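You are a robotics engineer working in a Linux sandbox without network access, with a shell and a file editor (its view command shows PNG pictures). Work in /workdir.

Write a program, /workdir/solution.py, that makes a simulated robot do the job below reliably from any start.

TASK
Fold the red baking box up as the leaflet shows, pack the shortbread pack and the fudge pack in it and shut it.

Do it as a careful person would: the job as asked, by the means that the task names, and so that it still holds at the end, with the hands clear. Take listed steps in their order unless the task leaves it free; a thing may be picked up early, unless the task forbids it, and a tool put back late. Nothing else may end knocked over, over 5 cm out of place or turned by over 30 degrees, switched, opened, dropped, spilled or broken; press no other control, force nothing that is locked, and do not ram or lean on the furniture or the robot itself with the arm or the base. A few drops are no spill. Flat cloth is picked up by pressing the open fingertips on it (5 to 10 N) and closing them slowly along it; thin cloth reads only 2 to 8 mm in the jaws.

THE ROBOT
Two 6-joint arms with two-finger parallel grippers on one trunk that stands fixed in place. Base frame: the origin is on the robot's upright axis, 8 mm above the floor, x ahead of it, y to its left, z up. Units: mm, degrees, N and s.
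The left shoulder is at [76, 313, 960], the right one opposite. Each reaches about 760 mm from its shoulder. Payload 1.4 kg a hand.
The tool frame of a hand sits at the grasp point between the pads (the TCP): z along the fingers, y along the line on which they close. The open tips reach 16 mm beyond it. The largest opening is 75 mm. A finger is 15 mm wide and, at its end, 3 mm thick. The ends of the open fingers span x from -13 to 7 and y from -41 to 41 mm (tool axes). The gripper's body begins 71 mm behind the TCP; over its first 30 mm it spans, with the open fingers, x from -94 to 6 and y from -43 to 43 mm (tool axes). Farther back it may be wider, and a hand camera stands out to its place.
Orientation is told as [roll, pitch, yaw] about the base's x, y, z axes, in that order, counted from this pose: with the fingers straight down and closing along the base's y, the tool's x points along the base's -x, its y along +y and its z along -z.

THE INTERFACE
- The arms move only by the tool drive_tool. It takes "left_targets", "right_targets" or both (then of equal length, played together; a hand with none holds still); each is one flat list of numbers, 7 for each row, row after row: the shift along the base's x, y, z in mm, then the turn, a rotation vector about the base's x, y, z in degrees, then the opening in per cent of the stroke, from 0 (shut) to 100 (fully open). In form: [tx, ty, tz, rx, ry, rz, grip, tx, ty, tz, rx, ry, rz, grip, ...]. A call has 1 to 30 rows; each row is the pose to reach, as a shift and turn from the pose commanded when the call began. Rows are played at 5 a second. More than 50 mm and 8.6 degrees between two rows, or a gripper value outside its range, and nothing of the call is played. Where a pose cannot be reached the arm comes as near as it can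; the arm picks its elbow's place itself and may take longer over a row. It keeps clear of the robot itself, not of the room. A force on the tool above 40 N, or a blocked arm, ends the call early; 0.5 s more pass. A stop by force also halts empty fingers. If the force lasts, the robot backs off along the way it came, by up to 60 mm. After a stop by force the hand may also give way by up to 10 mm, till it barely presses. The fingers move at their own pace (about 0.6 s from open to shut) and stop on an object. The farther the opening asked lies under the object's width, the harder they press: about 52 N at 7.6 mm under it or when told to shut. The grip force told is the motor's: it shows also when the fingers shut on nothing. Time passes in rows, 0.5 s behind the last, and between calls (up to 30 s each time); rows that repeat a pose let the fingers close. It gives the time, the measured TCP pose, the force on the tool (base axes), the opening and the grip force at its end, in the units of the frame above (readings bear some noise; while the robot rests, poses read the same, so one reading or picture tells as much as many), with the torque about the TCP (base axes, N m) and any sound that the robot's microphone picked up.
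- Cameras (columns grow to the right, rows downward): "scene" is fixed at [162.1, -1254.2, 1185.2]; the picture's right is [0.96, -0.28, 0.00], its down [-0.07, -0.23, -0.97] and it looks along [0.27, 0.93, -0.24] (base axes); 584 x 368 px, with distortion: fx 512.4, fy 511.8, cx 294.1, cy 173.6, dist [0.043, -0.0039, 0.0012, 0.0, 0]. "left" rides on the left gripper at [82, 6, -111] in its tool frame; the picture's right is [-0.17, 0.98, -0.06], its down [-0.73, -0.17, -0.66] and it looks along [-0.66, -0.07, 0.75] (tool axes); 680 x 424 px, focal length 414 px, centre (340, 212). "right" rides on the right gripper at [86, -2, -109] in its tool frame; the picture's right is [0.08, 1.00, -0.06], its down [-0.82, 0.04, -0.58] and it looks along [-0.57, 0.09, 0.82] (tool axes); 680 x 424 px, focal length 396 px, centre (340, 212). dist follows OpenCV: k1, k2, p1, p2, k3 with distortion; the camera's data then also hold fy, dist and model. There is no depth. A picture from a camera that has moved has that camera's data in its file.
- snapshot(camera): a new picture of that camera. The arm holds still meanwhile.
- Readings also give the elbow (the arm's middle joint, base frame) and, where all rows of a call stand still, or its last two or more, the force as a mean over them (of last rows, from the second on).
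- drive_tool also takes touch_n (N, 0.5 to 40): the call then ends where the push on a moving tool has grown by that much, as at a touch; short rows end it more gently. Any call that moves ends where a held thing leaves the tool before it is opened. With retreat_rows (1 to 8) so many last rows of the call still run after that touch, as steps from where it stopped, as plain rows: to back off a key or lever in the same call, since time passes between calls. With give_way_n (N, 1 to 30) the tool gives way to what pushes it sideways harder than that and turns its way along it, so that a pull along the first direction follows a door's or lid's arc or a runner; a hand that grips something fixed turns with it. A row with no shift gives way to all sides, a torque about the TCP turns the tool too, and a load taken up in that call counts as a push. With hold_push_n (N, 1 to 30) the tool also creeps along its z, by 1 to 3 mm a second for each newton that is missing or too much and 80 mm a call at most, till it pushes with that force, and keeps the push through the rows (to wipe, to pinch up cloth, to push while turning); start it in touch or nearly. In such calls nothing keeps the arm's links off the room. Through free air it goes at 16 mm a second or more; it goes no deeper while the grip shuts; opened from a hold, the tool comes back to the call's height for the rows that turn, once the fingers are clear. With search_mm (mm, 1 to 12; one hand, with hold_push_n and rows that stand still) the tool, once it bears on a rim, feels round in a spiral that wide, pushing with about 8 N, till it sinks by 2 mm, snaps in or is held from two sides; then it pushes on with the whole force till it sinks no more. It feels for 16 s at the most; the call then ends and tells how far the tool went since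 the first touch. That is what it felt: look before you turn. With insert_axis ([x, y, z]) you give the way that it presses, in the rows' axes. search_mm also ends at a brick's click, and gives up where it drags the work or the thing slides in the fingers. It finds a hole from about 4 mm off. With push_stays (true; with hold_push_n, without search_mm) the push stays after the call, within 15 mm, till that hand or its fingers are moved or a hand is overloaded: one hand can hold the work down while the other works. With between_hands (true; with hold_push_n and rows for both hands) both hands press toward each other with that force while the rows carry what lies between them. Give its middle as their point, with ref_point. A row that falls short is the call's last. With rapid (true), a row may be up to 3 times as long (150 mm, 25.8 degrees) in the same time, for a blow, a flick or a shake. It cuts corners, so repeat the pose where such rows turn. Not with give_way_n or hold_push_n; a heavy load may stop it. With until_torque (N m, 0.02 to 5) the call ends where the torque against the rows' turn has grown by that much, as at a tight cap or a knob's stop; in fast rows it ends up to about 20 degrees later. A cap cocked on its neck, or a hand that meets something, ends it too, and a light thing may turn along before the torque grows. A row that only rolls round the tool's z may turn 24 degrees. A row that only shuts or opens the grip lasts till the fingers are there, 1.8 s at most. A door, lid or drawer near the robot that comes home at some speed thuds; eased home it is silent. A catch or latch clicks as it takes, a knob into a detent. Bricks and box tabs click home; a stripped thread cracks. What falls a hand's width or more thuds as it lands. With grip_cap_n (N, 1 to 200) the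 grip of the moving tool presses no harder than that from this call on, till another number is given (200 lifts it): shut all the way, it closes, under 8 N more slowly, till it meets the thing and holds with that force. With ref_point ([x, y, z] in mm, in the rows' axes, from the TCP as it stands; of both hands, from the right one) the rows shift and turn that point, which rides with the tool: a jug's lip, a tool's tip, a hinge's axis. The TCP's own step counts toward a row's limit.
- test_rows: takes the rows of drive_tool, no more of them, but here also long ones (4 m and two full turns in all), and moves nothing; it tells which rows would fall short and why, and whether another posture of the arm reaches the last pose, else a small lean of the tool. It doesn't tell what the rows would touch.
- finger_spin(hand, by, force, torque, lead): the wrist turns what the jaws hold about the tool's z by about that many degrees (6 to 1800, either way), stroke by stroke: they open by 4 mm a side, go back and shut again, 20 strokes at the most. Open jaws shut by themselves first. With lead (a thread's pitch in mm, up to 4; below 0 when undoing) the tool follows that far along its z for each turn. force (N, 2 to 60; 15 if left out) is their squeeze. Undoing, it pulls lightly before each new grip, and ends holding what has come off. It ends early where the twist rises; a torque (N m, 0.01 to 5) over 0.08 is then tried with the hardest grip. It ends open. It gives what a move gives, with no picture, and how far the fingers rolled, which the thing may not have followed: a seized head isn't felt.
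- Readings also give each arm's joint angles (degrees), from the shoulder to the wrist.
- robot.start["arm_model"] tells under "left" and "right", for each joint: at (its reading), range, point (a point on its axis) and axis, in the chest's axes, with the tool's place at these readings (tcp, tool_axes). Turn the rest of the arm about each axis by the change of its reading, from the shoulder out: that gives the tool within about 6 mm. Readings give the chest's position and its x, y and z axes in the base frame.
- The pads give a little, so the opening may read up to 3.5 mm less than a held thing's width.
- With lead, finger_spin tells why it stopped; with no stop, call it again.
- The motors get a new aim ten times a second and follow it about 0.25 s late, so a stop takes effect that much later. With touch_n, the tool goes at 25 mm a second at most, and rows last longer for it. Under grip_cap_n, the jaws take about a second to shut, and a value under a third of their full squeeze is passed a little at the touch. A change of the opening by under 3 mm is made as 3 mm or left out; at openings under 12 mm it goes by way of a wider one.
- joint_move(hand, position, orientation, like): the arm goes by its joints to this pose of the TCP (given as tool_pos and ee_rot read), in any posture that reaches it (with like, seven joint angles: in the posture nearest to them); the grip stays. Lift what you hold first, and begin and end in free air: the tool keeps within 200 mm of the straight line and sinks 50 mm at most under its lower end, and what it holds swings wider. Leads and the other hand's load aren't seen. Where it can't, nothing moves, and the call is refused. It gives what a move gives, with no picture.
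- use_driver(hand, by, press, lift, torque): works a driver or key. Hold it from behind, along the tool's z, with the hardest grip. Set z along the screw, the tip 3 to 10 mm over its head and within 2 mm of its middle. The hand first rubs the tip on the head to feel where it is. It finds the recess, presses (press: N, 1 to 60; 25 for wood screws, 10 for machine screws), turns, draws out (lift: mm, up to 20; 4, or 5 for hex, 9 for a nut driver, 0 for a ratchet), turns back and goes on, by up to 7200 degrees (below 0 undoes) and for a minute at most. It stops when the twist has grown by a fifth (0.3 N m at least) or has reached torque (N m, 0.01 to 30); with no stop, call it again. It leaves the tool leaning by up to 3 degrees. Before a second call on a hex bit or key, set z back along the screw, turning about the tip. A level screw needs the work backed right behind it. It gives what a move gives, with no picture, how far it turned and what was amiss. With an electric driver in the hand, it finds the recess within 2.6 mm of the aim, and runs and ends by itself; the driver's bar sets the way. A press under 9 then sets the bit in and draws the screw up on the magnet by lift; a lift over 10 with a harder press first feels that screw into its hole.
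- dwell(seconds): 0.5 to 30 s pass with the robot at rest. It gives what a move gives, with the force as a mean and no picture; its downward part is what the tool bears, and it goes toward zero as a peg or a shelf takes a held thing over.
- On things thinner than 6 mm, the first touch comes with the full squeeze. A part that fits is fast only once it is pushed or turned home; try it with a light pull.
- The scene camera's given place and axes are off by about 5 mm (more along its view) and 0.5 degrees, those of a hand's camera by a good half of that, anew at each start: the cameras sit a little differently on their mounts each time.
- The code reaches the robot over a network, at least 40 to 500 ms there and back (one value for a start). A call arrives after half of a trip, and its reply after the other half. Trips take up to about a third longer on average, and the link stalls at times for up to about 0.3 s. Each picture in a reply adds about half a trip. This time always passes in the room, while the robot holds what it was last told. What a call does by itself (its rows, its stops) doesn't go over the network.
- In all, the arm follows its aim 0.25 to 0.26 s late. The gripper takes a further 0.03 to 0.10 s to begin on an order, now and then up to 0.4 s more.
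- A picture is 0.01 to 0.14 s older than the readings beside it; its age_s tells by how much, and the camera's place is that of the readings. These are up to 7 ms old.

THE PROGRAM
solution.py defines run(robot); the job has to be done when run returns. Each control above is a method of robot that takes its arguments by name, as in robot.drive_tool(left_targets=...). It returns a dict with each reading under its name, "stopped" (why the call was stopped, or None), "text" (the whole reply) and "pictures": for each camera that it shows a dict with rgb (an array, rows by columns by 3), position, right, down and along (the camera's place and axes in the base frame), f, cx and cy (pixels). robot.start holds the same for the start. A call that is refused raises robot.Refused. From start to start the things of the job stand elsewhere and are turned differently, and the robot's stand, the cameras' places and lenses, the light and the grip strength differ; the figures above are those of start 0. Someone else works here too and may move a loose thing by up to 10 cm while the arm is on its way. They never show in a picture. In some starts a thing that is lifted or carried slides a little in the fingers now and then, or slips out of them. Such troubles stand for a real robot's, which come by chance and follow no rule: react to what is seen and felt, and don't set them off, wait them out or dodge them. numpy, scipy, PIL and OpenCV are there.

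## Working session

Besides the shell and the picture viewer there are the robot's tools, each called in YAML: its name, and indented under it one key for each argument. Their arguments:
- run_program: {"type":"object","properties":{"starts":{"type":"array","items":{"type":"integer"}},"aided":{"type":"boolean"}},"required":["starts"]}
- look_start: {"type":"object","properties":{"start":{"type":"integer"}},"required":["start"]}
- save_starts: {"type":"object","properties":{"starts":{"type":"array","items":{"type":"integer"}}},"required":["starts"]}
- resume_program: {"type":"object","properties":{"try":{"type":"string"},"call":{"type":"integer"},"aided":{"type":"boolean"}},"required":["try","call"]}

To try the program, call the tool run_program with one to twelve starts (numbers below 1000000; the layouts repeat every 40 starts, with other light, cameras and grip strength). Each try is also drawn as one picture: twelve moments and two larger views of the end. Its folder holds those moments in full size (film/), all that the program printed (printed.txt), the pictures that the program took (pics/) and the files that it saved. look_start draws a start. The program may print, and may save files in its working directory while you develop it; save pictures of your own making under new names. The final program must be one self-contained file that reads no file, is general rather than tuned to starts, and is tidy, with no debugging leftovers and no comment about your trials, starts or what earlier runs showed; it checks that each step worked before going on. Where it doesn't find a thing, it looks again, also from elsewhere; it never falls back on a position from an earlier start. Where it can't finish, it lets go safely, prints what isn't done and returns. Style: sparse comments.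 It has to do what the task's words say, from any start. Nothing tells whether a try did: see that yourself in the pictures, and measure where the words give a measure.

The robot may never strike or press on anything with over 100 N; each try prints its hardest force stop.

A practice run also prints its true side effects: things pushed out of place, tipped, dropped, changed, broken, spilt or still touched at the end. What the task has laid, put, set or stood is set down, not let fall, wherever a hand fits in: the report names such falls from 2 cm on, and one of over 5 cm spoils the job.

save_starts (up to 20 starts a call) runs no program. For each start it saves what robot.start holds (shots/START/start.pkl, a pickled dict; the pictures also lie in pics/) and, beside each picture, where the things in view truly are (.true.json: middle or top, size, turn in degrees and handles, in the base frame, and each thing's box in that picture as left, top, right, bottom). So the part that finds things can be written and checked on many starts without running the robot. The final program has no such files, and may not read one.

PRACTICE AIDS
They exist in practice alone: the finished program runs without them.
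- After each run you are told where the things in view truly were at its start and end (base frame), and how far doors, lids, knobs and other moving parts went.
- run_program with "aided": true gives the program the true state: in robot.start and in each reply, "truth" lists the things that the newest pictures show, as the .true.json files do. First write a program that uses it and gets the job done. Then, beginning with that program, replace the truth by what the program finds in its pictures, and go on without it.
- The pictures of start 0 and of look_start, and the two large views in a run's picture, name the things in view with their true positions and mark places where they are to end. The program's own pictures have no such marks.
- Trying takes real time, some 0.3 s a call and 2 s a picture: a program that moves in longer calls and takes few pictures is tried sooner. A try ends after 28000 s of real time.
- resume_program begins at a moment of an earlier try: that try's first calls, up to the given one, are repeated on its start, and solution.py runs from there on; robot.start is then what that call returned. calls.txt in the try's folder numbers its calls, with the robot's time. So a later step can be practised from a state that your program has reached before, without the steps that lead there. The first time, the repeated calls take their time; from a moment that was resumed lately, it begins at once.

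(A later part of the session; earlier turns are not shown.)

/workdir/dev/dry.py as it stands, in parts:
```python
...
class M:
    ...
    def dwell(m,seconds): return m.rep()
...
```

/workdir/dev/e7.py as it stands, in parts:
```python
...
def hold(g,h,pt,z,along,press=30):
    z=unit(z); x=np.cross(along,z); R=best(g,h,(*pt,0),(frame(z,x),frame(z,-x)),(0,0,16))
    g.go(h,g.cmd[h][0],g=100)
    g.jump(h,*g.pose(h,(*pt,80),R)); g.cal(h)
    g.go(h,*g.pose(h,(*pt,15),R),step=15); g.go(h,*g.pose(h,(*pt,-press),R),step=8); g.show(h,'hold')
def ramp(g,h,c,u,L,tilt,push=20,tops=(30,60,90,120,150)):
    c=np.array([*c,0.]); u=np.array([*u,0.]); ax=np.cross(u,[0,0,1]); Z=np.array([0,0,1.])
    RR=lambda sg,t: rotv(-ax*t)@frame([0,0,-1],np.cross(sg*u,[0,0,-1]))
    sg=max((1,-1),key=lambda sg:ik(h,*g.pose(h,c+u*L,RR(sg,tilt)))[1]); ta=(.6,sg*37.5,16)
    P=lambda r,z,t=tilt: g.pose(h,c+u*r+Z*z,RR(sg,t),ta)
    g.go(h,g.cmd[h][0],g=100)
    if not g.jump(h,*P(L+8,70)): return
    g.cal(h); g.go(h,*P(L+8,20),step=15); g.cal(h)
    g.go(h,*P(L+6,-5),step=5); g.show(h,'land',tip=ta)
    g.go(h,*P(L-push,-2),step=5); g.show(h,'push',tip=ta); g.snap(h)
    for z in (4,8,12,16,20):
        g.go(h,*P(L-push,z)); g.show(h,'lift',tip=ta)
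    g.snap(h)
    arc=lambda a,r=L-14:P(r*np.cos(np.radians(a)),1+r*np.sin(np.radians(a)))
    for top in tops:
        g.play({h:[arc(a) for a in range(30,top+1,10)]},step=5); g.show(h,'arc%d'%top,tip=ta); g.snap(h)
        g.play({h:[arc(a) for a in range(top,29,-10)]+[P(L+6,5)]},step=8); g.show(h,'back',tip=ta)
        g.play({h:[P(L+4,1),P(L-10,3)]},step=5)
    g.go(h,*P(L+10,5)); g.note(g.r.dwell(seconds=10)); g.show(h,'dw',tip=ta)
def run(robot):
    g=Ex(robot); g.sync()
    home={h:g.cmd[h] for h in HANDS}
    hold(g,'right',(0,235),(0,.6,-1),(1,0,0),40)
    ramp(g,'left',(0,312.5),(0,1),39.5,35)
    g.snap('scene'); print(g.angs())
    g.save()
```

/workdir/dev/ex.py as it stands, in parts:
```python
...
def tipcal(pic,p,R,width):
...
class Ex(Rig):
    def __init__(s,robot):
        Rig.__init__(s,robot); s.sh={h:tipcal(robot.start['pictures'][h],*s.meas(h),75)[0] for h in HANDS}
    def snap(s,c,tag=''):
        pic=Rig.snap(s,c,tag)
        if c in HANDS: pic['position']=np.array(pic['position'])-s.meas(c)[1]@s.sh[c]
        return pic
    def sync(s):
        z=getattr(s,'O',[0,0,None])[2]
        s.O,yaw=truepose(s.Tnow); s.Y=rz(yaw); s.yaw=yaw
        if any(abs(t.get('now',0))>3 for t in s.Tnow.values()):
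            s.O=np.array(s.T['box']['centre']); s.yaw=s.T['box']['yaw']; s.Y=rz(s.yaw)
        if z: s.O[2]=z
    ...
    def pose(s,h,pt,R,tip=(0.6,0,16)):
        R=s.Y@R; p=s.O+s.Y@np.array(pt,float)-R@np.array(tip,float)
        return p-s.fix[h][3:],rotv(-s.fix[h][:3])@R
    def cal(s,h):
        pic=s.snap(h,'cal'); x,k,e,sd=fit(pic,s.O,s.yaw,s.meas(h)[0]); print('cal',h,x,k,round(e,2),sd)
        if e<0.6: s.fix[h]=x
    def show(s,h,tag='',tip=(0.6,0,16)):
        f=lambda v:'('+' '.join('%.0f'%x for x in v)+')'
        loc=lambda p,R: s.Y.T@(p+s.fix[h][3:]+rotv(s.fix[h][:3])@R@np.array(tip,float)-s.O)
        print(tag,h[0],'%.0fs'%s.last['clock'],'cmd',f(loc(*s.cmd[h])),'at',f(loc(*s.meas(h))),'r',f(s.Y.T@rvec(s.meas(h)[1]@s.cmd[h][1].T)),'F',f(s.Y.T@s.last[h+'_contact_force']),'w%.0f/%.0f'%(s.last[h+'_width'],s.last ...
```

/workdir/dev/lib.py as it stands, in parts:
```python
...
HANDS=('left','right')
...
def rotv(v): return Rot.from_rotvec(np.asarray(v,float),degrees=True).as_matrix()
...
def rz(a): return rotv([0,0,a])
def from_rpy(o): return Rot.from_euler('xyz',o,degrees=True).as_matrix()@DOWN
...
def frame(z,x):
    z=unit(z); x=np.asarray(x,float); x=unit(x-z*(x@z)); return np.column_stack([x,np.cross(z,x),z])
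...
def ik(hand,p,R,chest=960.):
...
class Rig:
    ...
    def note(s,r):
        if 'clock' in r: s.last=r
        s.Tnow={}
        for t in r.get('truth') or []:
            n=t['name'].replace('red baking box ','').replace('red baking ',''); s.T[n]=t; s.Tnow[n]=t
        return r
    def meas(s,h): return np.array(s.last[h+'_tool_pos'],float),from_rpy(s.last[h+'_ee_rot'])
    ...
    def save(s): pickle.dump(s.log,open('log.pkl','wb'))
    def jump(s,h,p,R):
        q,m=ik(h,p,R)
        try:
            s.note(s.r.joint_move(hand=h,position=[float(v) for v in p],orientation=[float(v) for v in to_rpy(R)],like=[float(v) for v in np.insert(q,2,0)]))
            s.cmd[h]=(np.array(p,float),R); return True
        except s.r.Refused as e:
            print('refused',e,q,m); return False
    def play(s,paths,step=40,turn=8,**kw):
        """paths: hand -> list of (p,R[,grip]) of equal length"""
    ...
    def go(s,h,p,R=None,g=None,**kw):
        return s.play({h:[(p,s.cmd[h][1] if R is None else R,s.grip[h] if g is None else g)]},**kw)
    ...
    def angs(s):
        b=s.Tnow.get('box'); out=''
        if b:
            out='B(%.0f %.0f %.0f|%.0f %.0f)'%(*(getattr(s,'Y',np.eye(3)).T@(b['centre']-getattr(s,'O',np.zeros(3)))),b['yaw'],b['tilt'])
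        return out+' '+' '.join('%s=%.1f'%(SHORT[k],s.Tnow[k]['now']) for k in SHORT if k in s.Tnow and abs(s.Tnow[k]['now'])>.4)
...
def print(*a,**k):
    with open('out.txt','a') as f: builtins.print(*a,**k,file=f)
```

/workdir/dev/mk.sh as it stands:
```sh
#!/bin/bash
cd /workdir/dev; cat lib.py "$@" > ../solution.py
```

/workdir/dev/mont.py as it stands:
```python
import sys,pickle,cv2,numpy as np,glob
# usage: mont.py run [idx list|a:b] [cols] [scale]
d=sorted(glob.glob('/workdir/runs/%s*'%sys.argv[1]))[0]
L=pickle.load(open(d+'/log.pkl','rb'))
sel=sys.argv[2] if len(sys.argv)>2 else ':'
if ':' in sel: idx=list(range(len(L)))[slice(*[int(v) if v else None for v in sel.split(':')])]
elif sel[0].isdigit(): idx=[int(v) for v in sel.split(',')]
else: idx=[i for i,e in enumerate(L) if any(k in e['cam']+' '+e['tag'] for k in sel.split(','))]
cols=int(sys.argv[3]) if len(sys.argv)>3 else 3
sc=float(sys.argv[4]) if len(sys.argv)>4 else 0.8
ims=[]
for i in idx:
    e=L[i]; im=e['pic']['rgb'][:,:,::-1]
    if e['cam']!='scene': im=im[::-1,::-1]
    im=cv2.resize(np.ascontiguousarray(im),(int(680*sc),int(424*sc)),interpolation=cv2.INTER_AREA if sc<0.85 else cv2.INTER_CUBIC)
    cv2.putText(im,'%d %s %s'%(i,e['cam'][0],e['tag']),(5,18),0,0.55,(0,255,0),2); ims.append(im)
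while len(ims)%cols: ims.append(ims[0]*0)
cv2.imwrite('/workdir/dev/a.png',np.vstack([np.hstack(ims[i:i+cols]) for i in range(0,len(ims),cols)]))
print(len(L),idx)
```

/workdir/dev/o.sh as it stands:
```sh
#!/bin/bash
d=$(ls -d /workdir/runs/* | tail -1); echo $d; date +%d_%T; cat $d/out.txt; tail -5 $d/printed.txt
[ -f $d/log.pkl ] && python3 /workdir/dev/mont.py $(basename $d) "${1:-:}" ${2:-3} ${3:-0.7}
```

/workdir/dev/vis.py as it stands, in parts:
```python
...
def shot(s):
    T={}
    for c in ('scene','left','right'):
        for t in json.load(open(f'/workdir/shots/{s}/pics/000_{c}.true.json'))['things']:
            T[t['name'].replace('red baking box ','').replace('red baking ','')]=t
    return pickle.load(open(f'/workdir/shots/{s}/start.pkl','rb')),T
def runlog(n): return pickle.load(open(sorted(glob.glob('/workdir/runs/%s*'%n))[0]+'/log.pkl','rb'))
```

run_program:
  starts: [9]
  aided: true

```text
start 9: the program ran to its end; ended at 65 s after 42 calls; force stops 0; side effects: baking box lid is still touched; picture: runs/021_start9/film.png
truly, at the start (base frame, mm): red baking box middle [407.0, -95.0, 749.0], turned -2.0 degrees; shortbread pack middle [326.0, 438.0, 757.0], turned -100.0 degrees; red baking box inside top [407.0, -93.0, 750.0], turned -2.0 degrees; fudge pack middle [431.0, -373.0, 757.0], turned -23.0 degrees; red baking box lid flap middle [421.0, 237.0, 749.0], turned to 0.0 degrees (shut 90.0, open 0.0); red baking box left lid wing middle [316.0, 139.0, 749.0], turned to 0.0 degrees (shut 90.0, open 0.0); red baking box inner wall middle [400.0, -265.0, 749.0], turned to 0.0 degrees (shut 90.0, open 0.0); red baking box lid middle [417.0, 131.0, 749.0], turned to 0.0 degrees (shut 90.0, open 0.0);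 red baking box left front ear middle [292.0, -208.0, 749.0], turned to -0.0 degrees (shut 90.0, open 0.0); red baking box wall top middle [401.0, -238.0, 749.0], turned to -0.0 degrees (shut 90.0, open 0.0); red baking box front wall middle [402.0, -211.0, 749.0], turned to -0.0 degrees (shut 90.0, open 0.0); red baking box right lid wing middle [518.0, 130.0, 749.0], turned to 0.0 degrees (shut 90.0, open 0.0)
truly, at the end (base frame, mm): red baking box middle [411.0, -89.0, 749.0], turned -3.0 degrees; shortbread pack middle [326.0, 438.0, 757.0], turned -100.0 degrees; red baking box inside top [411.0, -87.0, 750.0], turned -3.0 degrees; fudge pack middle [431.0, -373.0, 757.0], turned -23.0 degrees; red baking box lid middle [422.0, 137.0, 749.0], turned to 0.0 degrees (shut 90.0, open 0.0); red baking box lid flap middle [428.0, 243.0, 749.0], turned to 0.0 degrees (shut 90.0, open 0.0); red baking box right lid wing middle [523.0, 135.0, 749.0], turned to 0.0 degrees (shut 90.0, open 0.0); red baking box left lid wing middle [322.0, 146.0, 749.0], turned to 0.0 degrees (shut 90.0, open 0.0); red baking box back wall middle [417.0, 27.0, 749.0], turned to -0.0 degrees (shut 90.0, open 0.0); red baking box right back ear middle [527.0, 21.0, 749.0], turned to 0.0 degrees (shut 90.0, open 0.0); red baking box left back ear middle [306.0, 32.0, 749.0], turned to 0.0 degrees (shut 90.0, open 0.0); red baking box right side middle [521.0, -94.0, 749.0], turned to 0.0 degrees (shut 90.0, open 0.0); red baking box left side middle [300.0, -83.0, 749.0], turned to 0.0 degrees (shut 90.0, open 0.0); red baking box front wall middle [405.0, -204.0, 749.0], turned to 0.0 degrees (shut 90.0, open 0.0); red baking box right front ear middle [515.0, -212.0, 749.0], turned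 to 0.0 degrees (shut 90.0, open 0.0); red baking box left front ear middle [294.0, -200.0, 749.0], turned to 0.0 degrees (shut 90.0, open 0.0)
truly, parts that move: red baking box lid flap turns from 90 (shut) to 0 (open) degrees: 0 at the start, 0 to 0 on the way, 0 at the end; red baking box left lid wing turns from 90 (shut) to 0 (open) degrees: 0 at the start, 0 to 0 on the way, 0 at the end; red baking box inner wall turns from 90 (shut) to 0 (open) degrees: 0 at the start, 0 to 0 on the way, 0 at the end; red baking box lid turns from 90 (shut) to 0 (open) degrees: 0 at the start, 0 to 0 on the way, 0 at the end; red baking box left front ear turns from 90 (shut) to 0 (open) degrees: -0 at the start, -0 to -0 on the way, 0 at the end; red baking box wall top turns from 90 (shut) to 0 (open) degrees: -0 at the start, -0 to -0 on the way, -0 at the end; red baking box front wall turns from 90 (shut) to 0 (open) degrees: -0 at the start, -0 to -0 on the way, 0 at the end; red baking box right lid wing turns from 90 (shut) to 0 (open) degrees: 0 at the start, 0 to 0 on the way, 0 at the end
```

```bash
cd /workdir/dev; ./o.sh : 4 0.5
```

```text
/workdir/runs/021_start9
04_13:02:23
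cal right [ 0.6 -2.9  0.3 -4.7 13.4 -1.3] 99 0.1 [0.1 0.2 0.2 0.6 0.4 0.1]
hold r 6s cmd (0 235 -40) at (3 245 2) r (3 -0 0) F (-4 -6 11) w75/0 B(2 5 2|-3 0) 
cal left [-15.   15.3  -2.1  37.2   1.  -26.2] 47 0.19 [0.4 0.7 0.3 1.4 1.1 1.6]
cal left [-1.1  7.9  2.6 -3.9 -3.2 -0.3] 96 0.28 [0.1 0.3 0.1 0.3 0.2 1.1]
land l 13s cmd (-0 358 -5) at (1 359 -2) r (1 -0 0) F (-4 -2 1) w75/0 B(3 5 2|-3 0) 
push l 15s cmd (0 332 -2) at (4 351 -1) r (2 -0 1) F (2 7 3) w75/0 B(3 5 2|-3 0) 
lift l 16s cmd (0 332 4) at (3 352 -1) r (3 -0 1) F (2 6 1) w75/1 B(3 5 2|-3 0) 
lift l 17s cmd (0 332 8) at (3 352 0) r (3 0 1) F (4 5 -2) w75/0 B(3 5 2|-3 0) 
lift l 18s cmd (0 332 12) at (3 350 3) r (3 -0 1) F (3 5 -0) w75/0 B(3 5 2|-3 0) 
lift l 18s cmd (0 332 16) at (1 338 8) r (1 -0 -0) F (2 2 -1) w75/0 B(3 5 2|-3 0) 
lift l 19s cmd (0 332 20) at (0 337 12) r (1 0 -0) F (3 1 -2) w75/0 B(3 5 2|-3 0) 
arc30 l 21s cmd (0 335 14) at (1 338 12) r (1 0 -0) F (2 1 -0) w75/0 B(3 5 2|-3 0) 
back l 22s cmd (-0 358 5) at (-1 359 7) r (1 -0 0) F (-3 -2 0) w75/0 B(3 5 2|-3 0) 
arc60 l 26s cmd (0 325 23) at (1 329 18) r (1 0 0) F (4 1 -2) w75/0 B(3 5 2|-3 0) 
back l 28s cmd (-0 358 5) at (1 360 7) r (1 -0 0) F (-3 -2 1) w75/0 B(3 6 2|-3 0) 
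arc90 l 32s cmd (-0 313 26) at (-1 319 21) r (1 1 0) F (3 3 -1) w75/0 B(3 6 2|-3 0) 
back l 35s cmd (-0 358 5) at (-1 359 6) r (1 -0 0) F (-3 -1 1) w75/0 B(3 6 2|-3 0) 
arc120 l 39s cmd (-0 300 23) at (-1 316 19) r (1 1 2) F (3 7 -0) w75/0 B(3 6 2|-3 0) 
back l 42s cmd (-0 358 5) at (-0 359 7) r (1 -0 0) F (-5 -2 1) w75/0 B(3 6 2|-3 0) 
arc150 l 48s cmd (-0 290 14) at (4 313 15) r (1 0 3) F (1 9 1) w74/0 B(3 6 2|-3 0) 
back l 52s cmd (-0 358 5) at (-0 360 6) r (1 -0 0) F (-5 -2 1) w75/0 B(4 6 2|-3 0) 
dw l 64s cmd (0 362 5) at (-1 363 5) r (1 0 0) F (-4 -1 -0) w75/0 B(4 6 2|-3 0) 
B(4 6 2|-3 0) 
11 [0, 1, 2, 3, 4, 5, 6, 7, 8, 9, 10]
```

```bash
cd /workdir/dev; cat > t.py <<'EOF'
from vis import *
L=runlog('021'); M=runlog('020')
ims=[cv2.resize(np.ascontiguousarray(l['pic']['rgb'][::-1,::-1,::-1])[60:330,160:520],None,fx=2,fy=2,interpolation=cv2.INTER_CUBIC) for l in (L[3],M[3])]
cv2.imwrite('b.png',np.vstack([np.hstack(ims[:2]),cv2.resize(np.ascontiguousarray(L[-1]['pic']['rgb'][60:300,80:560,::-1]),(1440,720),interpolation=cv2.INTER_CUBIC)]))
EOF
python3 t.py
```

```text
(no output)
```

View /workdir/dev/b.png

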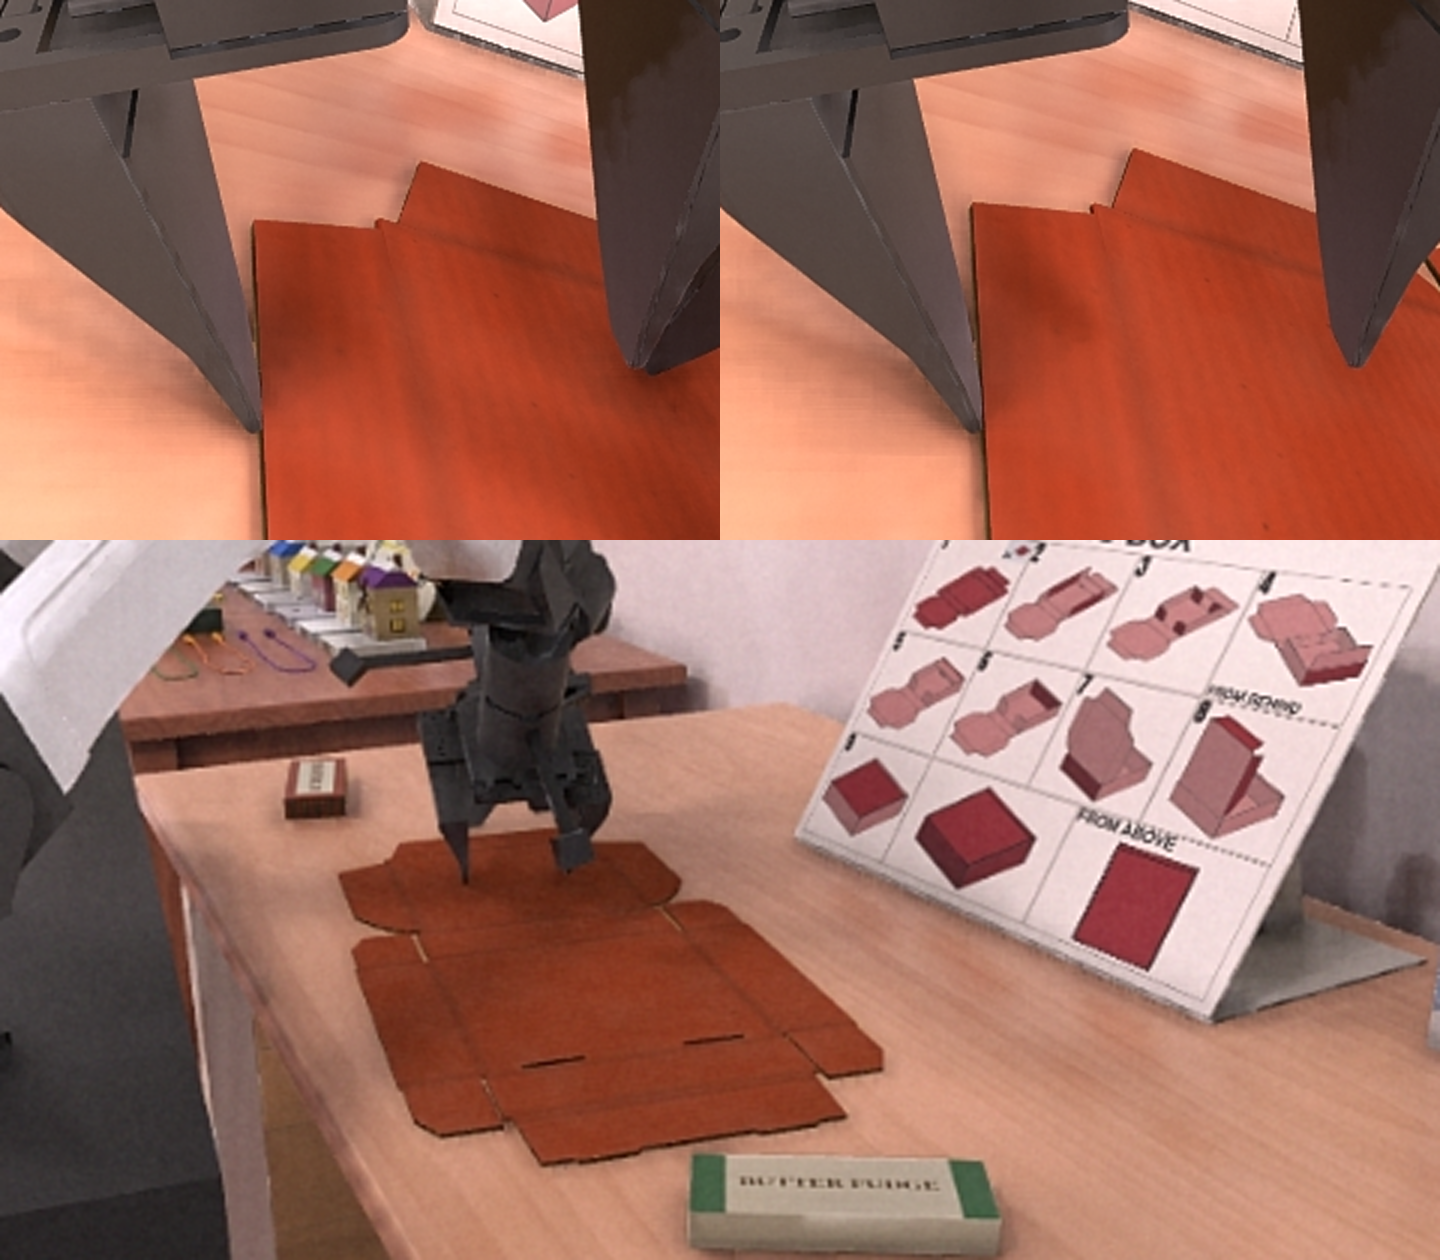

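```bash
cd /workdir/dev; python3 - <<'EOF'
s=open('e7.py').read()
s=s[:s.index('def run(')].replace("for z in (4,8,12,16,20):","for z in (12,20):").replace("push=20","push=14")+'''
def pinch(g,h,c,u,L,press=35,cap=12,angles=(1,4,8,12,16),b=24):
    c=np.array([*c,0.]); u=np.array([*u,0.]); ax=np.cross(u,[0,0,1])
    RR=lambda sg,a: rotv(ax*a)@frame([0,0,-1],np.cross(sg*u,[0,0,-1]))
    sg=max((1,-1),key=lambda sg:ik(h,*g.pose(h,c+u*L/2,RR(sg,10)))[1]); R=lambda a:RR(sg,a)
    tb=lambda w:(.6,-sg*w/2,16)
    P=lambda b,z,a,w,gr=None: g.pose(h,c-u*b+[0,0,z],R(a),tb(w))+(w/.75 if gr is None else gr,)
    w=L+b
    g.go(h,g.cmd[h][0],g=w/.75,grip_cap_n=200)
    if not g.jump(h,*P(b-6,90,-3,w)[:2]): return
    g.cal(h)
    g.play({h:[P(b-6,25,-3,w)]},step=15); g.cal(h)
    g.play({h:[P(b-6,-1,-3,w),P(b+10,-1,-3,w)]},step=5); g.show(h,'land',tip=tb(w))
    g.play({h:[P(b+4,-press,-3,w)]},step=8); g.show(h,'down',tip=tb(w))
    g.play({h:[P(b+4,-press,-3,w,0)]},grip_cap_n=cap); g.show(h,'sq',tip=tb(w)); g.snap(h)
    for a in angles:
        g.play({h:[P(b+4,-press,a,w,0)]},turn=3); g.show(h,'roll%d'%a,tip=tb(w))
        if g.last[h+'_width']<L: break
    g.snap(h)
    g.play({h:[P(b,-press,a,w,100)]},grip_cap_n=200); g.show(h,'open',tip=tb(w))
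    g.play({h:[P(b,100,0,w,100)]},step=20); g.show(h,'up',tip=tb(60))
def run(robot):
    g=Ex(robot); g.sync()
    home={h:g.cmd[h] for h in HANDS}
    pinch(g,'left',(0,312.5),(0,1),39.5,press=35,cap=20,angles=(2,6,10,13),b=30)
    g.jump('left',*home['left'])
    hold(g,'right',(0,180),(0,.6,-1),(1,0,0),40); g.snap('scene'); g.sync()
    ramp(g,'left',(0,312.5),(0,1),39.5,45)
    g.snap('scene'); print(g.angs())
    g.save()
'''
open('e7.py','w').write(s)
EOF
./mk.sh ex.py e7.py; python3 dry.py 9
```

```text
jump left [421.6 228.7 851.3] [ 9.  35.3 87.9 56.5 87.   6.6] 32 
jump left [277.7 439.8 980.8] [-27.8   6.   98.2  76.5  90.5 -27.7] 12 
jump right [414.5  77.1 841.2] [ 43.1  46.2  73.3  37.3  68.9 -40.1] 51 
jump left [422.4 249.4 855. ] [ -9.   43.6  85.   62.6  46.1 -16. ] 25 
```

run_program:
  starts: [9]
  aided: true

```text
start 9: the program ran to its end; ended at 85 s after 57 calls; force stops 0; side effects: baking box lid is still touched; picture: runs/022_start9/film.png
truly, at the start (base frame, mm): red baking box middle [407.0, -95.0, 749.0], turned -2.0 degrees; shortbread pack middle [326.0, 438.0, 757.0], turned -100.0 degrees; red baking box inside top [407.0, -93.0, 750.0], turned -2.0 degrees; fudge pack middle [431.0, -373.0, 757.0], turned -23.0 degrees; red baking box lid flap middle [421.0, 237.0, 749.0], turned to 0.0 degrees (shut 90.0, open 0.0); red baking box left lid wing middle [316.0, 139.0, 749.0], turned to 0.0 degrees (shut 90.0, open 0.0); red baking box inner wall middle [400.0, -265.0, 749.0], turned to 0.0 degrees (shut 90.0, open 0.0); red baking box lid middle [417.0, 131.0, 749.0], turned to 0.0 degrees (shut 90.0, open 0.0); red baking box left front ear middle [292.0, -208.0, 749.0], turned to -0.0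 degrees (shut 90.0, open 0.0); red baking box wall top middle [401.0, -238.0, 749.0], turned to -0.0 degrees (shut 90.0, open 0.0); red baking box front wall middle [402.0, -211.0, 749.0], turned to -0.0 degrees (shut 90.0, open 0.0); red baking box right lid wing middle [518.0, 130.0, 749.0], turned to 0.0 degrees (shut 90.0, open 0.0)
truly, at the end (base frame, mm): red baking box middle [410.0, -91.0, 749.0], turned -3.0 degrees; shortbread pack middle [326.0, 438.0, 757.0], turned -100.0 degrees; red baking box inside top [410.0, -89.0, 750.0], turned -3.0 degrees; fudge pack middle [431.0, -373.0, 757.0], turned -23.0 degrees; red baking box lid flap middle [426.0, 240.0, 756.0], turned to 20.4 degrees (shut 90.0, open 0.0); red baking box lid middle [421.0, 135.0, 749.0], turned to 0.0 degrees (shut 90.0, open 0.0); red baking box back wall middle [415.0, 25.0, 749.0], turned to -0.0 degrees (shut 90.0, open 0.0); red baking box left lid wing middle [320.0, 144.0, 749.0], turned to 0.1 degrees (shut 90.0, open 0.0); red baking box right lid wing middle [521.0, 134.0, 749.0], turned to 0.1 degrees (shut 90.0, open 0.0); red baking box left back ear middle [305.0, 30.0, 749.0], turned to 0.0 degrees (shut 90.0, open 0.0); red baking box right back ear middle [526.0, 19.0, 749.0], turned to 0.0 degrees (shut 90.0, open 0.0); red baking box left side middle [299.0, -85.0, 749.0], turned to 0.0 degrees (shut 90.0, open 0.0); red baking box right side middle [520.0, -96.0, 749.0], turned to 0.0 degrees (shut 90.0, open 0.0); red baking box front wall middle [404.0, -206.0, 749.0], turned to 0.0 degrees (shut 90.0, open 0.0); red baking box left front ear middle [293.0, -202.0, 749.0], turned to 0.0 degrees (shut 90.0, open 0.0); red baking box right front ear middle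 [514.0, -213.0, 749.0], turned to 0.0 degrees (shut 90.0, open 0.0)
truly, parts that move: red baking box lid flap turns from 90 (shut) to 0 (open) degrees: 0 at the start, 0 to 42.6 on the way, 20.4 at the end; red baking box left lid wing turns from 90 (shut) to 0 (open) degrees: 0 at the start, 0 to 0.1 on the way, 0.1 at the end; red baking box inner wall turns from 90 (shut) to 0 (open) degrees: 0 at the start, 0 to 0 on the way, 0 at the end; red baking box lid turns from 90 (shut) to 0 (open) degrees: 0 at the start, 0 to 0 on the way, 0 at the end; red baking box left front ear turns from 90 (shut) to 0 (open) degrees: -0 at the start, -0 to -0 on the way, 0 at the end; red baking box wall top turns from 90 (shut) to 0 (open) degrees: -0 at the start, -0 to -0 on the way, 0 at the end; red baking box front wall turns from 90 (shut) to 0 (open) degrees: -0 at the start, -0 to -0 on the way, 0 at the end; red baking box right lid wing turns from 90 (shut) to 0 (open) degrees: 0 at the start, 0 to 0.1 on the way, 0.1 at the end
```

```bash
cd /workdir/dev; ./o.sh : 4 0.5
```

```text
/workdir/runs/022_start9
04_13:04:57
cal left [-0.2  6.8  2.2  5.   4.3 -2.2] 91 0.16 [0.2 0.4 0.1 0.8 0.3 1.2]
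cal left [-0.1  7.6  2.6 -0.3  6.1  0.8] 87 0.17 [0.1 0.3 0.1 0.5 0.1 0.7]
land l 7s cmd (-0 272 -1) at (-0 279 5) r (0 -0 -0) F (-3 4 6) w70/0 B(0 -3 2|-2 0) 
down l 8s cmd (0 279 -35) at (-0 280 0) r (-0 0 -0) F (-6 1 22) w70/0 B(0 -3 2|-2 0) 
sq l 14s cmd (0 279 -35) at (0 282 0) r (-0 1 0) F (-4 3 20) w62/16 B(0 -3 2|-2 0) 
roll2 l 16s cmd (0 279 -35) at (0 280 1) r (-2 1 0) F (0 4 21) w62/17 B(0 -3 2|-2 0) fl=5.6
roll6 l 17s cmd (0 279 -35) at (-0 279 1) r (-2 1 0) F (-3 4 19) w62/17 B(0 -3 2|-2 0) fl=12.6
roll10 l 19s cmd (0 278 -35) at (-1 280 0) r (-1 1 -0) F (-5 3 17) w58/10 B(0 -3 2|-2 0) fl=19.7
roll13 l 20s cmd (0 279 -35) at (-1 280 -2) r (0 1 -1) F (-5 1 16) w40/0 B(0 -3 2|-2 0) fl=5.5
open l 22s cmd (-0 282 -35) at (-0 297 2) r (3 1 -1) F (-1 2 19) w74/0 B(-0 -2 2|-2 0) fl=5.5
up l 24s cmd (-0 287 100) at (-4 287 92) r (1 1 0) F (-3 -0 -2) w75/0 B(0 -3 2|-2 0) fl=5.5
cal right [ 0.4 -2.   0.3  0.3 12.5  0. ] 111 0.23 [0.1 0.2 0.1 0.7 0.7 0.2]
hold r 31s cmd (0 180 -40) at (2 189 3) r (3 0 -0) F (-4 -7 14) w75/0 B(1 2 2|-3 0) fl=5.5
cal left [-1.9  6.   1.5  4.1 -0.3  1.4] 106 0.22 [0.2 0.3 0.2 1.3 0.4 1. ]
cal left [-1.4  5.5  1.8 -0.  -0.9  5.5] 152 0.22 [0.1 0.1 0.1 1.3 0.5 0.9]
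land l 37s cmd (-0 358 -5) at (-1 357 1) r (-0 0 -0) F (-4 -2 3) w75/0 B(0 0 2|-3 0) fl=5.5
push l 38s cmd (0 338 -2) at (2 350 2) r (1 0 1) F (5 6 1) w75/0 B(0 0 2|-3 0) fl=5.8
lift l 40s cmd (0 338 12) at (1 348 4) r (1 0 1) F (6 4 -3) w75/0 B(0 0 2|-3 0) fl=8.0
lift l 40s cmd (0 338 20) at (1 347 10) r (1 0 0) F (3 3 -3) w75/0 B(0 0 2|-3 0) fl=16.0
arc30 l 41s cmd (-0 335 14) at (1 346 7) r (2 -0 0) F (4 4 -3) w75/0 B(0 0 2|-3 0) fl=12.6
back l 43s cmd (-0 358 5) at (0 360 6) r (1 -0 0) F (-1 -1 0) w75/0 B(0 0 2|-3 0) fl=7.6
arc60 l 46s cmd (0 325 23) at (2 344 10) r (3 -0 0) F (3 5 -3) w75/0 B(0 0 2|-3 0) fl=16.6
back l 49s cmd (-0 358 5) at (-2 360 5) r (2 -0 0) F (-4 -2 1) w75/0 B(0 0 2|-3 0) fl=7.8
arc90 l 52s cmd (-0 312 26) at (2 343 11) r (5 -0 1) F (3 9 -2) w75/0 B(0 0 2|-3 0) fl=18.9
back l 55s cmd (-0 358 5) at (-0 361 7) r (2 -0 0) F (-4 -1 2) w75/0 B(0 0 2|-3 0) fl=7.6
arc120 l 60s cmd (-0 300 23) at (4 335 7) r (6 -1 1) F (3 10 -2) w75/0 B(0 0 2|-3 0) fl=22.3
back l 63s cmd (-0 358 5) at (-0 361 6) r (2 -0 -0) F (-4 -2 1) w75/0 B(1 1 2|-3 0) fl=9.6
arc150 l 68s cmd (0 290 14) at (5 316 5) r (5 -1 1) F (1 5 -1) w75/0 B(1 1 2|-3 0) fl=42.6
back l 72s cmd (-0 358 5) at (0 361 6) r (2 -0 -0) F (-4 -3 0) w75/0 B(2 2 2|-3 0) fl=20.4
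dw l 85s cmd (-0 362 5) at (0 362 8) r (1 -0 0) F (-3 -2 2) w75/0 B(2 2 2|-3 0) fl=20.4
B(2 2 2|-3 0) fl=20.4
16 [0, 1, 2, 3, 4, 5, 6, 7, 8, 9, 10, 11, 12, 13, 14, 15]
```

```bash
cd /workdir/dev; tail -4 ../runs/022_start9/calls.txt | cut -c1-150; python3 - <<'EOF'
s=open('ex.py').read()
s=s.replace("tipcal(robot.start['pictures'][h],*s.meas(h),75)","tipcal((robot.start.get('pictures') or {}).get(h) or Rig.snap(s,h),*s.meas(h),s.last[h+'_width'])")
open('ex.py','w').write(s)
s=open('e7.py').read()
open('pr.py','w').write(s[:s.index('def run(')])
EOF
cat > e8.py <<'EOF'
def run(robot):
    g=Ex(robot); g.snap('scene'); g.sync(); g.O[2]=747.2; h='left'
    g.fix[h]=np.array([-1.4,5.5,1.8,0,-.9,5.5]); L=39.5
    c=np.array([0,312.5,0.]); u=np.array([0,1,0.]); ax=np.cross(u,[0,0,1]); Z=np.array([0,0,1.])
    RR=lambda sg,t: rotv(-ax*t)@frame([0,0,-1],np.cross(sg*u,[0,0,-1]))
    sg=max((1,-1),key=lambda sg:ik(h,*g.pose(h,c+u*L,RR(sg,45)))[1]); ta=(.6,sg*37.5,16)
    P=lambda r,z,t=45: g.pose(h,c+u*r+Z*z,RR(sg,t),ta)
    arc=lambda a,r=30:P(r*np.cos(np.radians(a)),6+r*np.sin(np.radians(a)))
    g.play({h:[P(44,0),P(28,1),P(27,15),P(23,26)]},step=5); g.show(h,'in',tip=ta)
    for top in (60,85,110,135,160,185):
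        g.play({h:[arc(a) for a in range(max(45,top-80),top+1,5)]},step=5); g.show(h,'arc%d'%top,tip=ta)
        g.play({h:[arc(a) for a in range(top,max(30,top-90),-5)]+[arc(45,38)]},step=8); g.show(h,'back',tip=ta)
    g.note(g.r.dwell(seconds=10)); g.show(h,'dw',tip=ta)
    g.snap('scene'); g.snap(h); print(g.angs())
    g.save()
EOF
./mk.sh ex.py e8.py
```

```text
54 73.8 s drive_tool
55 74.6 s drive_tool
56 85.2 s dwell
57 85.3 s snapshot
```

resume_program:
  try: "022_start9"
  call: 56
  aided: true

```text
start 9: the program ran to its end; ended at 146 s after 19 calls; force stops 0; side effects: baking box lid is still touched; picture: runs/023_start9/film.png
truly, at the start (base frame, mm): red baking box middle [407.0, -95.0, 749.0], turned -2.0 degrees; shortbread pack middle [326.0, 438.0, 757.0], turned -100.0 degrees; red baking box inside top [407.0, -93.0, 750.0], turned -2.0 degrees; fudge pack middle [431.0, -373.0, 757.0], turned -23.0 degrees; red baking box lid flap middle [421.0, 237.0, 749.0], turned to 0.0 degrees (shut 90.0, open 0.0); red baking box left lid wing middle [316.0, 139.0, 749.0], turned to 0.0 degrees (shut 90.0, open 0.0); red baking box inner wall middle [400.0, -265.0, 749.0], turned to 0.0 degrees (shut 90.0, open 0.0); red baking box lid middle [417.0, 131.0, 749.0], turned to 0.0 degrees (shut 90.0, open 0.0); red baking box left front ear middle [292.0, -208.0, 749.0], turned to -0.0 degrees (shut 90.0, open 0.0); red baking box wall top middle [401.0, -238.0, 749.0], turned to -0.0 degrees (shut 90.0, open 0.0); red baking box front wall middle [402.0, -211.0, 749.0], turned to -0.0 degrees (shut 90.0, open 0.0); red baking box right lid wing middle [518.0, 130.0, 749.0], turned to 0.0 degrees (shut 90.0, open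 0.0)
truly, at the end (base frame, mm): red baking box middle [409.0, -90.0, 749.0], turned -4.0 degrees; shortbread pack middle [326.0, 438.0, 757.0], turned -100.0 degrees; red baking box inside top [409.0, -88.0, 750.0], turned -4.0 degrees; fudge pack middle [431.0, -373.0, 757.0], turned -23.0 degrees; red baking box lid middle [424.0, 136.0, 749.0], turned to 0.0 degrees (shut 90.0, open 0.0); red baking box back wall middle [417.0, 25.0, 749.0], turned to -0.0 degrees (shut 90.0, open 0.0); red baking box lid flap middle [431.0, 239.0, 758.0], turned to 26.4 degrees (shut 90.0, open 0.0); red baking box left lid wing middle [324.0, 146.0, 749.0], turned to 0.1 degrees (shut 90.0, open 0.0); red baking box right lid wing middle [525.0, 132.0, 749.0], turned to 0.1 degrees (shut 90.0, open 0.0); red baking box left back ear middle [306.0, 32.0, 749.0], turned to 0.0 degrees (shut 90.0, open 0.0); red baking box right back ear middle [527.0, 17.0, 749.0], turned to 0.0 degrees (shut 90.0, open 0.0); red baking box left side middle [298.0, -83.0, 749.0], turned to 0.0 degrees (shut 90.0, open 0.0); red baking box right side middle [519.0, -98.0, 749.0], turned to 0.0 degrees (shut 90.0, open 0.0); red baking box front wall middle [401.0, -206.0, 749.0], turned to 0.0 degrees (shut 90.0, open 0.0); red baking box left front ear middle [291.0, -200.0, 749.0], turned to 0.0 degrees (shut 90.0, open 0.0); red baking box right front ear middle [511.0, -215.0, 749.0], turned to 0.0 degrees (shut 90.0, open 0.0)
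truly, parts that move: red baking box lid flap turns from 90 (shut) to 0 (open) degrees: 0 at the start, 0 to 50 on the way, 26.4 at the end; red baking box left lid wing turns from 90 (shut) to 0 (open) degrees: 0 at the start, 0 to 0.1 on the way, 0.1 at the end; red baking box inner wall turns from 90 (shut) to 0 (open) degrees: 0 at the start, 0 to 0 on the way, 0 at the end; red baking box lid turns from 90 (shut) to 0 (open) degrees: 0 at the start, 0 to 0.1 on the way, 0 at the end; red baking box left front ear turns from 90 (shut) to 0 (open) degrees: -0 at the start, -0 to -0 on the way, 0 at the end; red baking box wall top turns from 90 (shut) to 0 (open) degrees: -0 at the start, -0 to -0 on the way, 0 at the end; red baking box front wall turns from 90 (shut) to 0 (open) degrees: -0 at the start, -0 to -0 on the way, 0 at the end; red baking box right lid wing turns from 90 (shut) to 0 (open) degrees: 0 at the start, 0 to 0.1 on the way, 0.1 at the end
```

```bash
cd /workdir/dev; ./o.sh : 4 0.5
```

```text
/workdir/runs/023_start9
04_13:08:30
in l 89s cmd (0 336 26) at (-2 341 12) r (0 1 -0) F (3 2 -2) w75/0 B(-0 1 2|-3 0) fl=26.5
arc60 l 90s cmd (0 328 32) at (-1 337 18) r (1 0 -0) F (3 4 -2) w75/0 B(-1 1 2|-3 0) fl=36.6
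back l 92s cmd (-0 339 33) at (-1 341 19) r (1 0 -0) F (-2 -3 -3) w75/0 B(-1 1 2|-3 0) fl=36.4
arc85 l 95s cmd (-0 315 36) at (-0 331 21) r (2 0 0) F (5 7 -3) w75/0 B(-1 1 2|-3 0) fl=44.2
back l 98s cmd (-0 339 33) at (-0 344 21) r (2 -0 -0) F (-2 -0 -2) w75/0 B(-1 1 2|-3 0) fl=35.1
arc110 l 102s cmd (-0 302 34) at (2 324 19) r (3 -0 0) F (3 6 -3) w75/0 B(-1 1 2|-3 0) fl=48.6
back l 106s cmd (-0 339 33) at (-1 345 20) r (2 0 -0) F (-2 -1 -2) w75/0 B(-1 1 2|-3 0) fl=34.0
arc135 l 110s cmd (0 291 27) at (3 317 13) r (4 -1 0) F (4 6 -2) w75/0 B(-1 1 2|-3 0) fl=49.4
back l 115s cmd (-0 339 33) at (0 347 25) r (2 -0 -0) F (-3 -1 0) w75/0 B(-0 1 2|-3 0) fl=37.4
arc160 l 120s cmd (-0 284 16) at (7 312 8) r (4 -2 1) F (0 6 1) w75/0 B(-2 -0 2|-4 0) fl=50.0
back l 124s cmd (-0 339 33) at (-1 344 28) r (1 -0 -0) F (-2 -2 0) w75/0 B(-1 1 2|-4 0) fl=26.4
arc185 l 130s cmd (-0 283 3) at (5 288 6) r (0 -1 -0) F (-1 0 3) w75/0 B(-1 1 2|-4 0) fl=26.4
back l 135s cmd (-0 339 33) at (-1 340 32) r (0 -0 -0) F (-4 -1 -0) w75/0 B(-1 1 2|-4 0) fl=26.4
dw l 145s cmd (-0 339 33) at (-1 340 32) r (0 -0 -0) F (-3 -2 0) w75/0 B(-1 1 2|-4 0) fl=26.4
B(-1 1 2|-4 0) fl=26.4
5 [0, 1, 2, 3, 4]
```

```bash
cd /workdir/dev; cat > reach.py <<'EOF'
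from vis import *
Z=np.array([0,0,1.])
FL={'LS':((-86.5,0),(-1,0),48,60),'RS':((86.5,0),(1,0),48,60),'IW':((0,-146.5),(0,-1),44,20),'fl':((0,312.5),(0,1),40,30),'lw':((-82,240),(-1,0),38,35),'rw':((82,240),(1,0),38,35)}
def ops(O,yaw,f):
    c,u,L,sl=FL[f]; Y=rz(yaw); c=O+Y@[*c,0]; u=Y@[*u,0]; ax=np.cross(u,Z); out=[]
    for keys in ([(L-35,0,-4),(L-40,14,25)],[(L+10,8,-50),(30,25,-50),(0,40,0)],[(0,70,0),(0,10,0),(-8,8,45)]):
        b=[]
        for h in HANDS:
            for sg in(1,-1):
                for s in(-sl,0,sl):
                    m=[]
                    for r,z,t in keys:
                        R=rotv(ax*t)@frame(-Z,np.cross(sg*u,-Z)); m.append(ik(h,c+ax*s+u*r+Z*z-R[:,2]*16,R)[1])
                    b.append((min(m),h[0]))
        out.append(max(b))
    return out
if __name__=='__main__':
  for s in range(40):
    st,T=shot(s)
    if 'box' not in T: continue
    b=T['box']; r={f:ops(np.array(b['centre']),b['yaw'],f) for f in FL}
    print(s,np.array(b['centre'][:2]),b['yaw'],' '.join(f+':'+''.join(h.upper() if m>6 else h if m>0 else '-' for m,h in r[f]) for f in FL))
EOF
python3 reach.py; cat cal.py; python3 - <<'EOF'
import sys; sys.path.insert(0,'/workdir/dev')
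from vis import *
for n in('010_start9','010_start21'):
  for h in HANDS:
    L=[l for l in runlog(n) if l['cam']==h]; pq=None; print(n,h)
    for l in L[:7]:
        q=ik(h,l['read'][h+'_tool_pos'],from_rpy(l['read'][h+'_ee_rot']))[0]; qc=ik(h,*l['cmd'][h])[0]
        if pq is not None: print(np.round(q-pq).astype(int),np.round((qc-q)*100).astype(int))
        pq=q
EOF
```

```text
0 [497. -26.] 0.0 LS:rR- RS:--- IW:RR- fl:LLL lw:LL- rw:--L
1 [ 484. -137.] 38.0 LS:RR- RS:--r IW:--- fl:RLR lw:LRL rw:L-L
2 [ 414. -124.] -31.0 LS:RRR RS:R-R IW:RRR fl:--- lw:-L- rw:---
3 [457.   3.] 158.0 LS:--- RS:RR- IW:L-L fl:RRR lw:R-R rw:RRR
4 [461.  63.] 62.0 LS:LRL RS:L-L IW:--- fl:LlL lw:LRL rw:LLL
5 [448.  25.] -173.0 LS:l-l RS:LL- IW:LL- fl:R-R lw:R-R rw:RR-
6 [ 479. -143.] 2.0 LS:RR- RS:--R IW:RrR fl:LL- lw:LL- rw:L-L
7 [ 456. -155.] 11.0 LS:RR- RS:r-R IW:R-R fl:LL- lw:LL- rw:L-L
8 [533. 206.] 156.0 LS:--- RS:LL- IW:--- fl:rR- lw:--- rw:RR-
9 [407. -95.] -2.0 LS:RRr RS:R-R IW:RRR fl:LLL lw:LL- rw:L-L
10 [476.   0.] 13.0 LS:LL- RS:--- IW:R-- fl:LLL lw:LLl rw:L-L
11 [349. -44.] 1.0 LS:RRR RS:R-R IW:RRR fl:LLL lw:LLL rw:L-L
12 [ 360. -268.] -25.0 LS:RRR RS:R-R IW:RRR fl:r-R lw:RR- rw:---
13 [421. -53.] 27.0 LS:LL- RS:--R IW:R-R fl:LLL lw:LLL rw:L-L
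14 [506.  -7.] 24.0 LS:-R- RS:--- IW:--- fl:LLL lw:LLL rw:L-L
15 [505.  16.] -178.0 LS:--- RS:-L- IW:LL- fl:R-R lw:--- rw:RR-
16 [483. -65.] 55.0 LS:RR- RS:--- IW:--- fl:RlR lw:LRL rw:LLL
17 [ 387. -237.] -18.0 LS:RRR RS:R-R IW:RRR fl:LLr lw:RL- rw:---
18 [404.  75.] 167.0 LS:L-L RS:LR- IW:LLL fl:RRR lw:R-R rw:RRR
19 [531.  50.] -157.0 LS:--- RS:-L- IW:lL- fl:--- lw:--- rw:-R-
20 [465.  38.] 27.0 LS:LL- RS:--L IW:--- fl:LLL lw:LLL rw:L-L
21 [397.  25.] 11.0 LS:LRl RS:L-L IW:RRr fl:LLL lw:LLL rw:L-L
22 [532. -30.] 158.0 LS:--- RS:-R- IW:--- fl:RRR lw:R-R rw:RRr
23 [ 435. -276.] -24.0 LS:RRR RS:R-R IW:RRR fl:--- lw:-R- rw:---
24 [490. -20.] 32.0 LS:LR- RS:--- IW:--- fl:LLL lw:LLL rw:L-L
25 [340. -82.] 18.0 LS:RRL RS:R-R IW:RRR fl:LLL lw:LLL rw:L-L
26 [426.  95.] 55.0 LS:LRL RS:L-L IW:--- fl:LLL lw:LRL rw:LLL
27 [394. -77.] 40.0 LS:LRL RS:L-R IW:R-R fl:R-R lw:LRL rw:LLL
28 [459.  27.] 40.0 LS:LRL RS:L-L IW:--- fl:LLL lw:LLL rw:L-L
29 [ 478. -158.] 33.0 LS:RR- RS:--R IW:R-R fl:RLR lw:LRL rw:L-L
30 [ 347. -151.] -15.0 LS:RRR RS:R-R IW:RRR fl:LLL lw:LR- rw:L-L
31 [ 533. -102.] 20.0 LS:-R- RS:--- IW:--- fl:LL- lw:LL- rw:L-L
32 [539.  75.] 27.0 LS:lL- RS:--- IW:--- fl:LLL lw:LLl rw:L-L
33 [ 432. -251.] -8.0 LS:RRr RS:R-R IW:RRR fl:-L- lw:rR- rw:---
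34 [507. -44.] 12.0 LS:rR- RS:--- IW:R-- fl:LLL lw:LL- rw:L-L
35 [ 325. -255.] -13.0 LS:RRR RS:R-R IW:RRR fl:RLR lw:RLr rw:R-R
36 [ 374. -107.] 18.0 LS:RLr RS:R-R IW:RrR fl:LLL lw:LLL rw:L-L
37 [ 498. -284.] -179.0 LS:--r RS:RR- IW:R-R fl:--- lw:--- rw:rR-
38 [381. -35.] -168.0 LS:R-R RS:LR- IW:LLR fl:R-R lw:R-R rw:Rr-
39 [ 365. -101.] 17.0 LS:RLr RS:R-R IW:RRR fl:LLL lw:LLL rw:L-L
from vis import *
def chain(h,q):
    s=SIDE[h]; R=rz(-s*q[0]); p=np.array([60,300*s,960.]); A=[np.array([0,0,1.])];P=[p]
    p=p+R@[20,0,0];A.append(R[:,1]);P.append(p);R=R@ry(q[1])
    p=p+R@[0,0,264];A.append(R[:,1]);P.append(p);R=R@ry(q[2]-90)
    p=p+R@[245,0,60];A.append(R[:,1]);P.append(p);R=R@ry(q[3]-90)
    p=p+R@[0,0,-74];A.append(R[:,0]);P.append(p);R=R@rx(s*(q[4]-90))
    A.append(R[:,2]);P.append(p);R=R@rz(s*q[5])@DOWN
    return np.array(A),np.array(P),p+R@[44,0,166.3],R
def grav(A,P,p,R):
    ms=[(1,1.3,(P[1]+P[2])/2),(2,0.9,(P[2]+P[3])/2),(3,0.45,P[4]+A[4]*50),(4,0.35,P[4]+R[:,2]*10),(5,0.75,P[4]+R[:,2]*75)]
    return np.array([sum(np.cross(c-P[j],[0,0,-9.81*m])@A[j] for k,m,c in ms if k>=j)/1000 for j in range(6)])
if __name__=='__main__':
  D=pickle.load(open('cal.pkl','rb'))
  for mode in ('off','off+mount','off+mount+sag','off+mount+sag+lash'):
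    print(mode)
    for n in ('010_start21','010_start9'):
      for h in HANDS:
        J=[];y=[]
        for n_,h_,x,sd,k,err,rd in D:
            if n_!=n or h_!=h or err>.17 or k<50 or sd[3:].max()>1.3: continue
            A,P,p,R=chain(h,np.delete(rd[h+'_joint angles'],2)); t=grav(A,P,p,R)
            Jj=np.vstack([A.T,np.radians(np.cross(A,p-P)).T])
            c=R@[84,0,-110]
            Jm=np.hstack([np.vstack([R,np.radians(np.cross(R.T,-c)).T])*.3,np.vstack([0*R,R])*2])
            cols=[Jj*2]+[Jm]*('mount' in mode)+[Jj*t*[0,.2,.2,1,1,0]]*('sag' in mode)+[Jj*np.tanh(t/.1)*[0,0,0,.7,.7,0]]*('lash' in mode)
            J.append(np.hstack(cols));y.append(x)
        w=np.tile([5,5,5,1,1,1],len(J)); J=np.vstack(J);y=np.hstack(y)
        th=np.linalg.solve((J*w[:,None]).T@(J*w[:,None])+np.eye(J.shape[1]),(J*w[:,None]).T@(y*w))
        r=(y-J@th).reshape(-1,6)
        print(' ',n[9:],h,len(r),'rms',np.sqrt((r**2).mean(0)),'off',th[:6]*2,th[6:9]*.3 if len(th)>18 else '',th[9:12]*2 if len(th)>18 else '',th[13:17]*[.2,.2,1,1] if len(th)>12 else '',th[21:23]*.7)
010_start9 left
[-20  -2   0   6 -22   5] [  23 -102 -104   86  -14   80]
[49 -3  7 22 35 37] [ 15 -69  46 -91  98  14]
[ -6  14 -26   6 -21  30] [-26  88 -64  90 -27  52]
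[ -6 -35  55 -28   6  10] [-21 -69  54 -44  54  19]
[  5  46 -70  29 -26  27] [ 25  90 -63  68 -25  36]
[-16   4  10  -7  -3  20] [ 30  61  44  12 -60  48]
010_start9 right
[-18 -42  48 -27  -1  11] [-14 -76  41 -15 -18  47]
[-24 -23  24   4   0  19] [ -3 -41  46  14 -15  32]
[ 20  21  -2 -18  10  16] [ 10  44 -30 -69  51  29]
[  8  30 -48  28  -7  22] [ 24  84 -65  23 -25  33]
[-11   0   7   7   1   8] [ 13 -94  70 -13  18  24]
[  3  -5  -8   5 -28  41] [ 14 -80 -26  32 -29  20]
010_start21 left
[30 -2  3 -6 -3  3] [ -17 -112   73  -35  -21   27]
[-13   7  -7   6   2   7] [  1  82 -75  80  32  53]
[ 38  -4  -4 -25  21  10] [ -24 -109   -9  -39   49   10]
[-19 -34  25  26  -6   7] [-18 -32  50 -42 -47  32]
[ 4  1  1 -6 -6  5] [ 20  46  35 -36 -40  47]
[ -3  13 -13  -1 -20  35] [-22  45 -61  16 -26  39]
010_start21 right
[-9 13 -7  9 -2  2] [  0  65 -52  39 -23  70]
[21 -3  1 -9 -5 31] [ -32 -101   51  -26  -39   19]
[-3  5 -3  3 -8 11] [-33  80 -56  26 -29  58]
[ -1  -3  18 -12  16  24] [-26 -89  65 -59  66  44]
[ -6  29 -49  39 -10  25] [-39 112 -93  75 -54  49]
[-14   0   1   4  -4  11] [  37 -125   17   81  -49   61]
```

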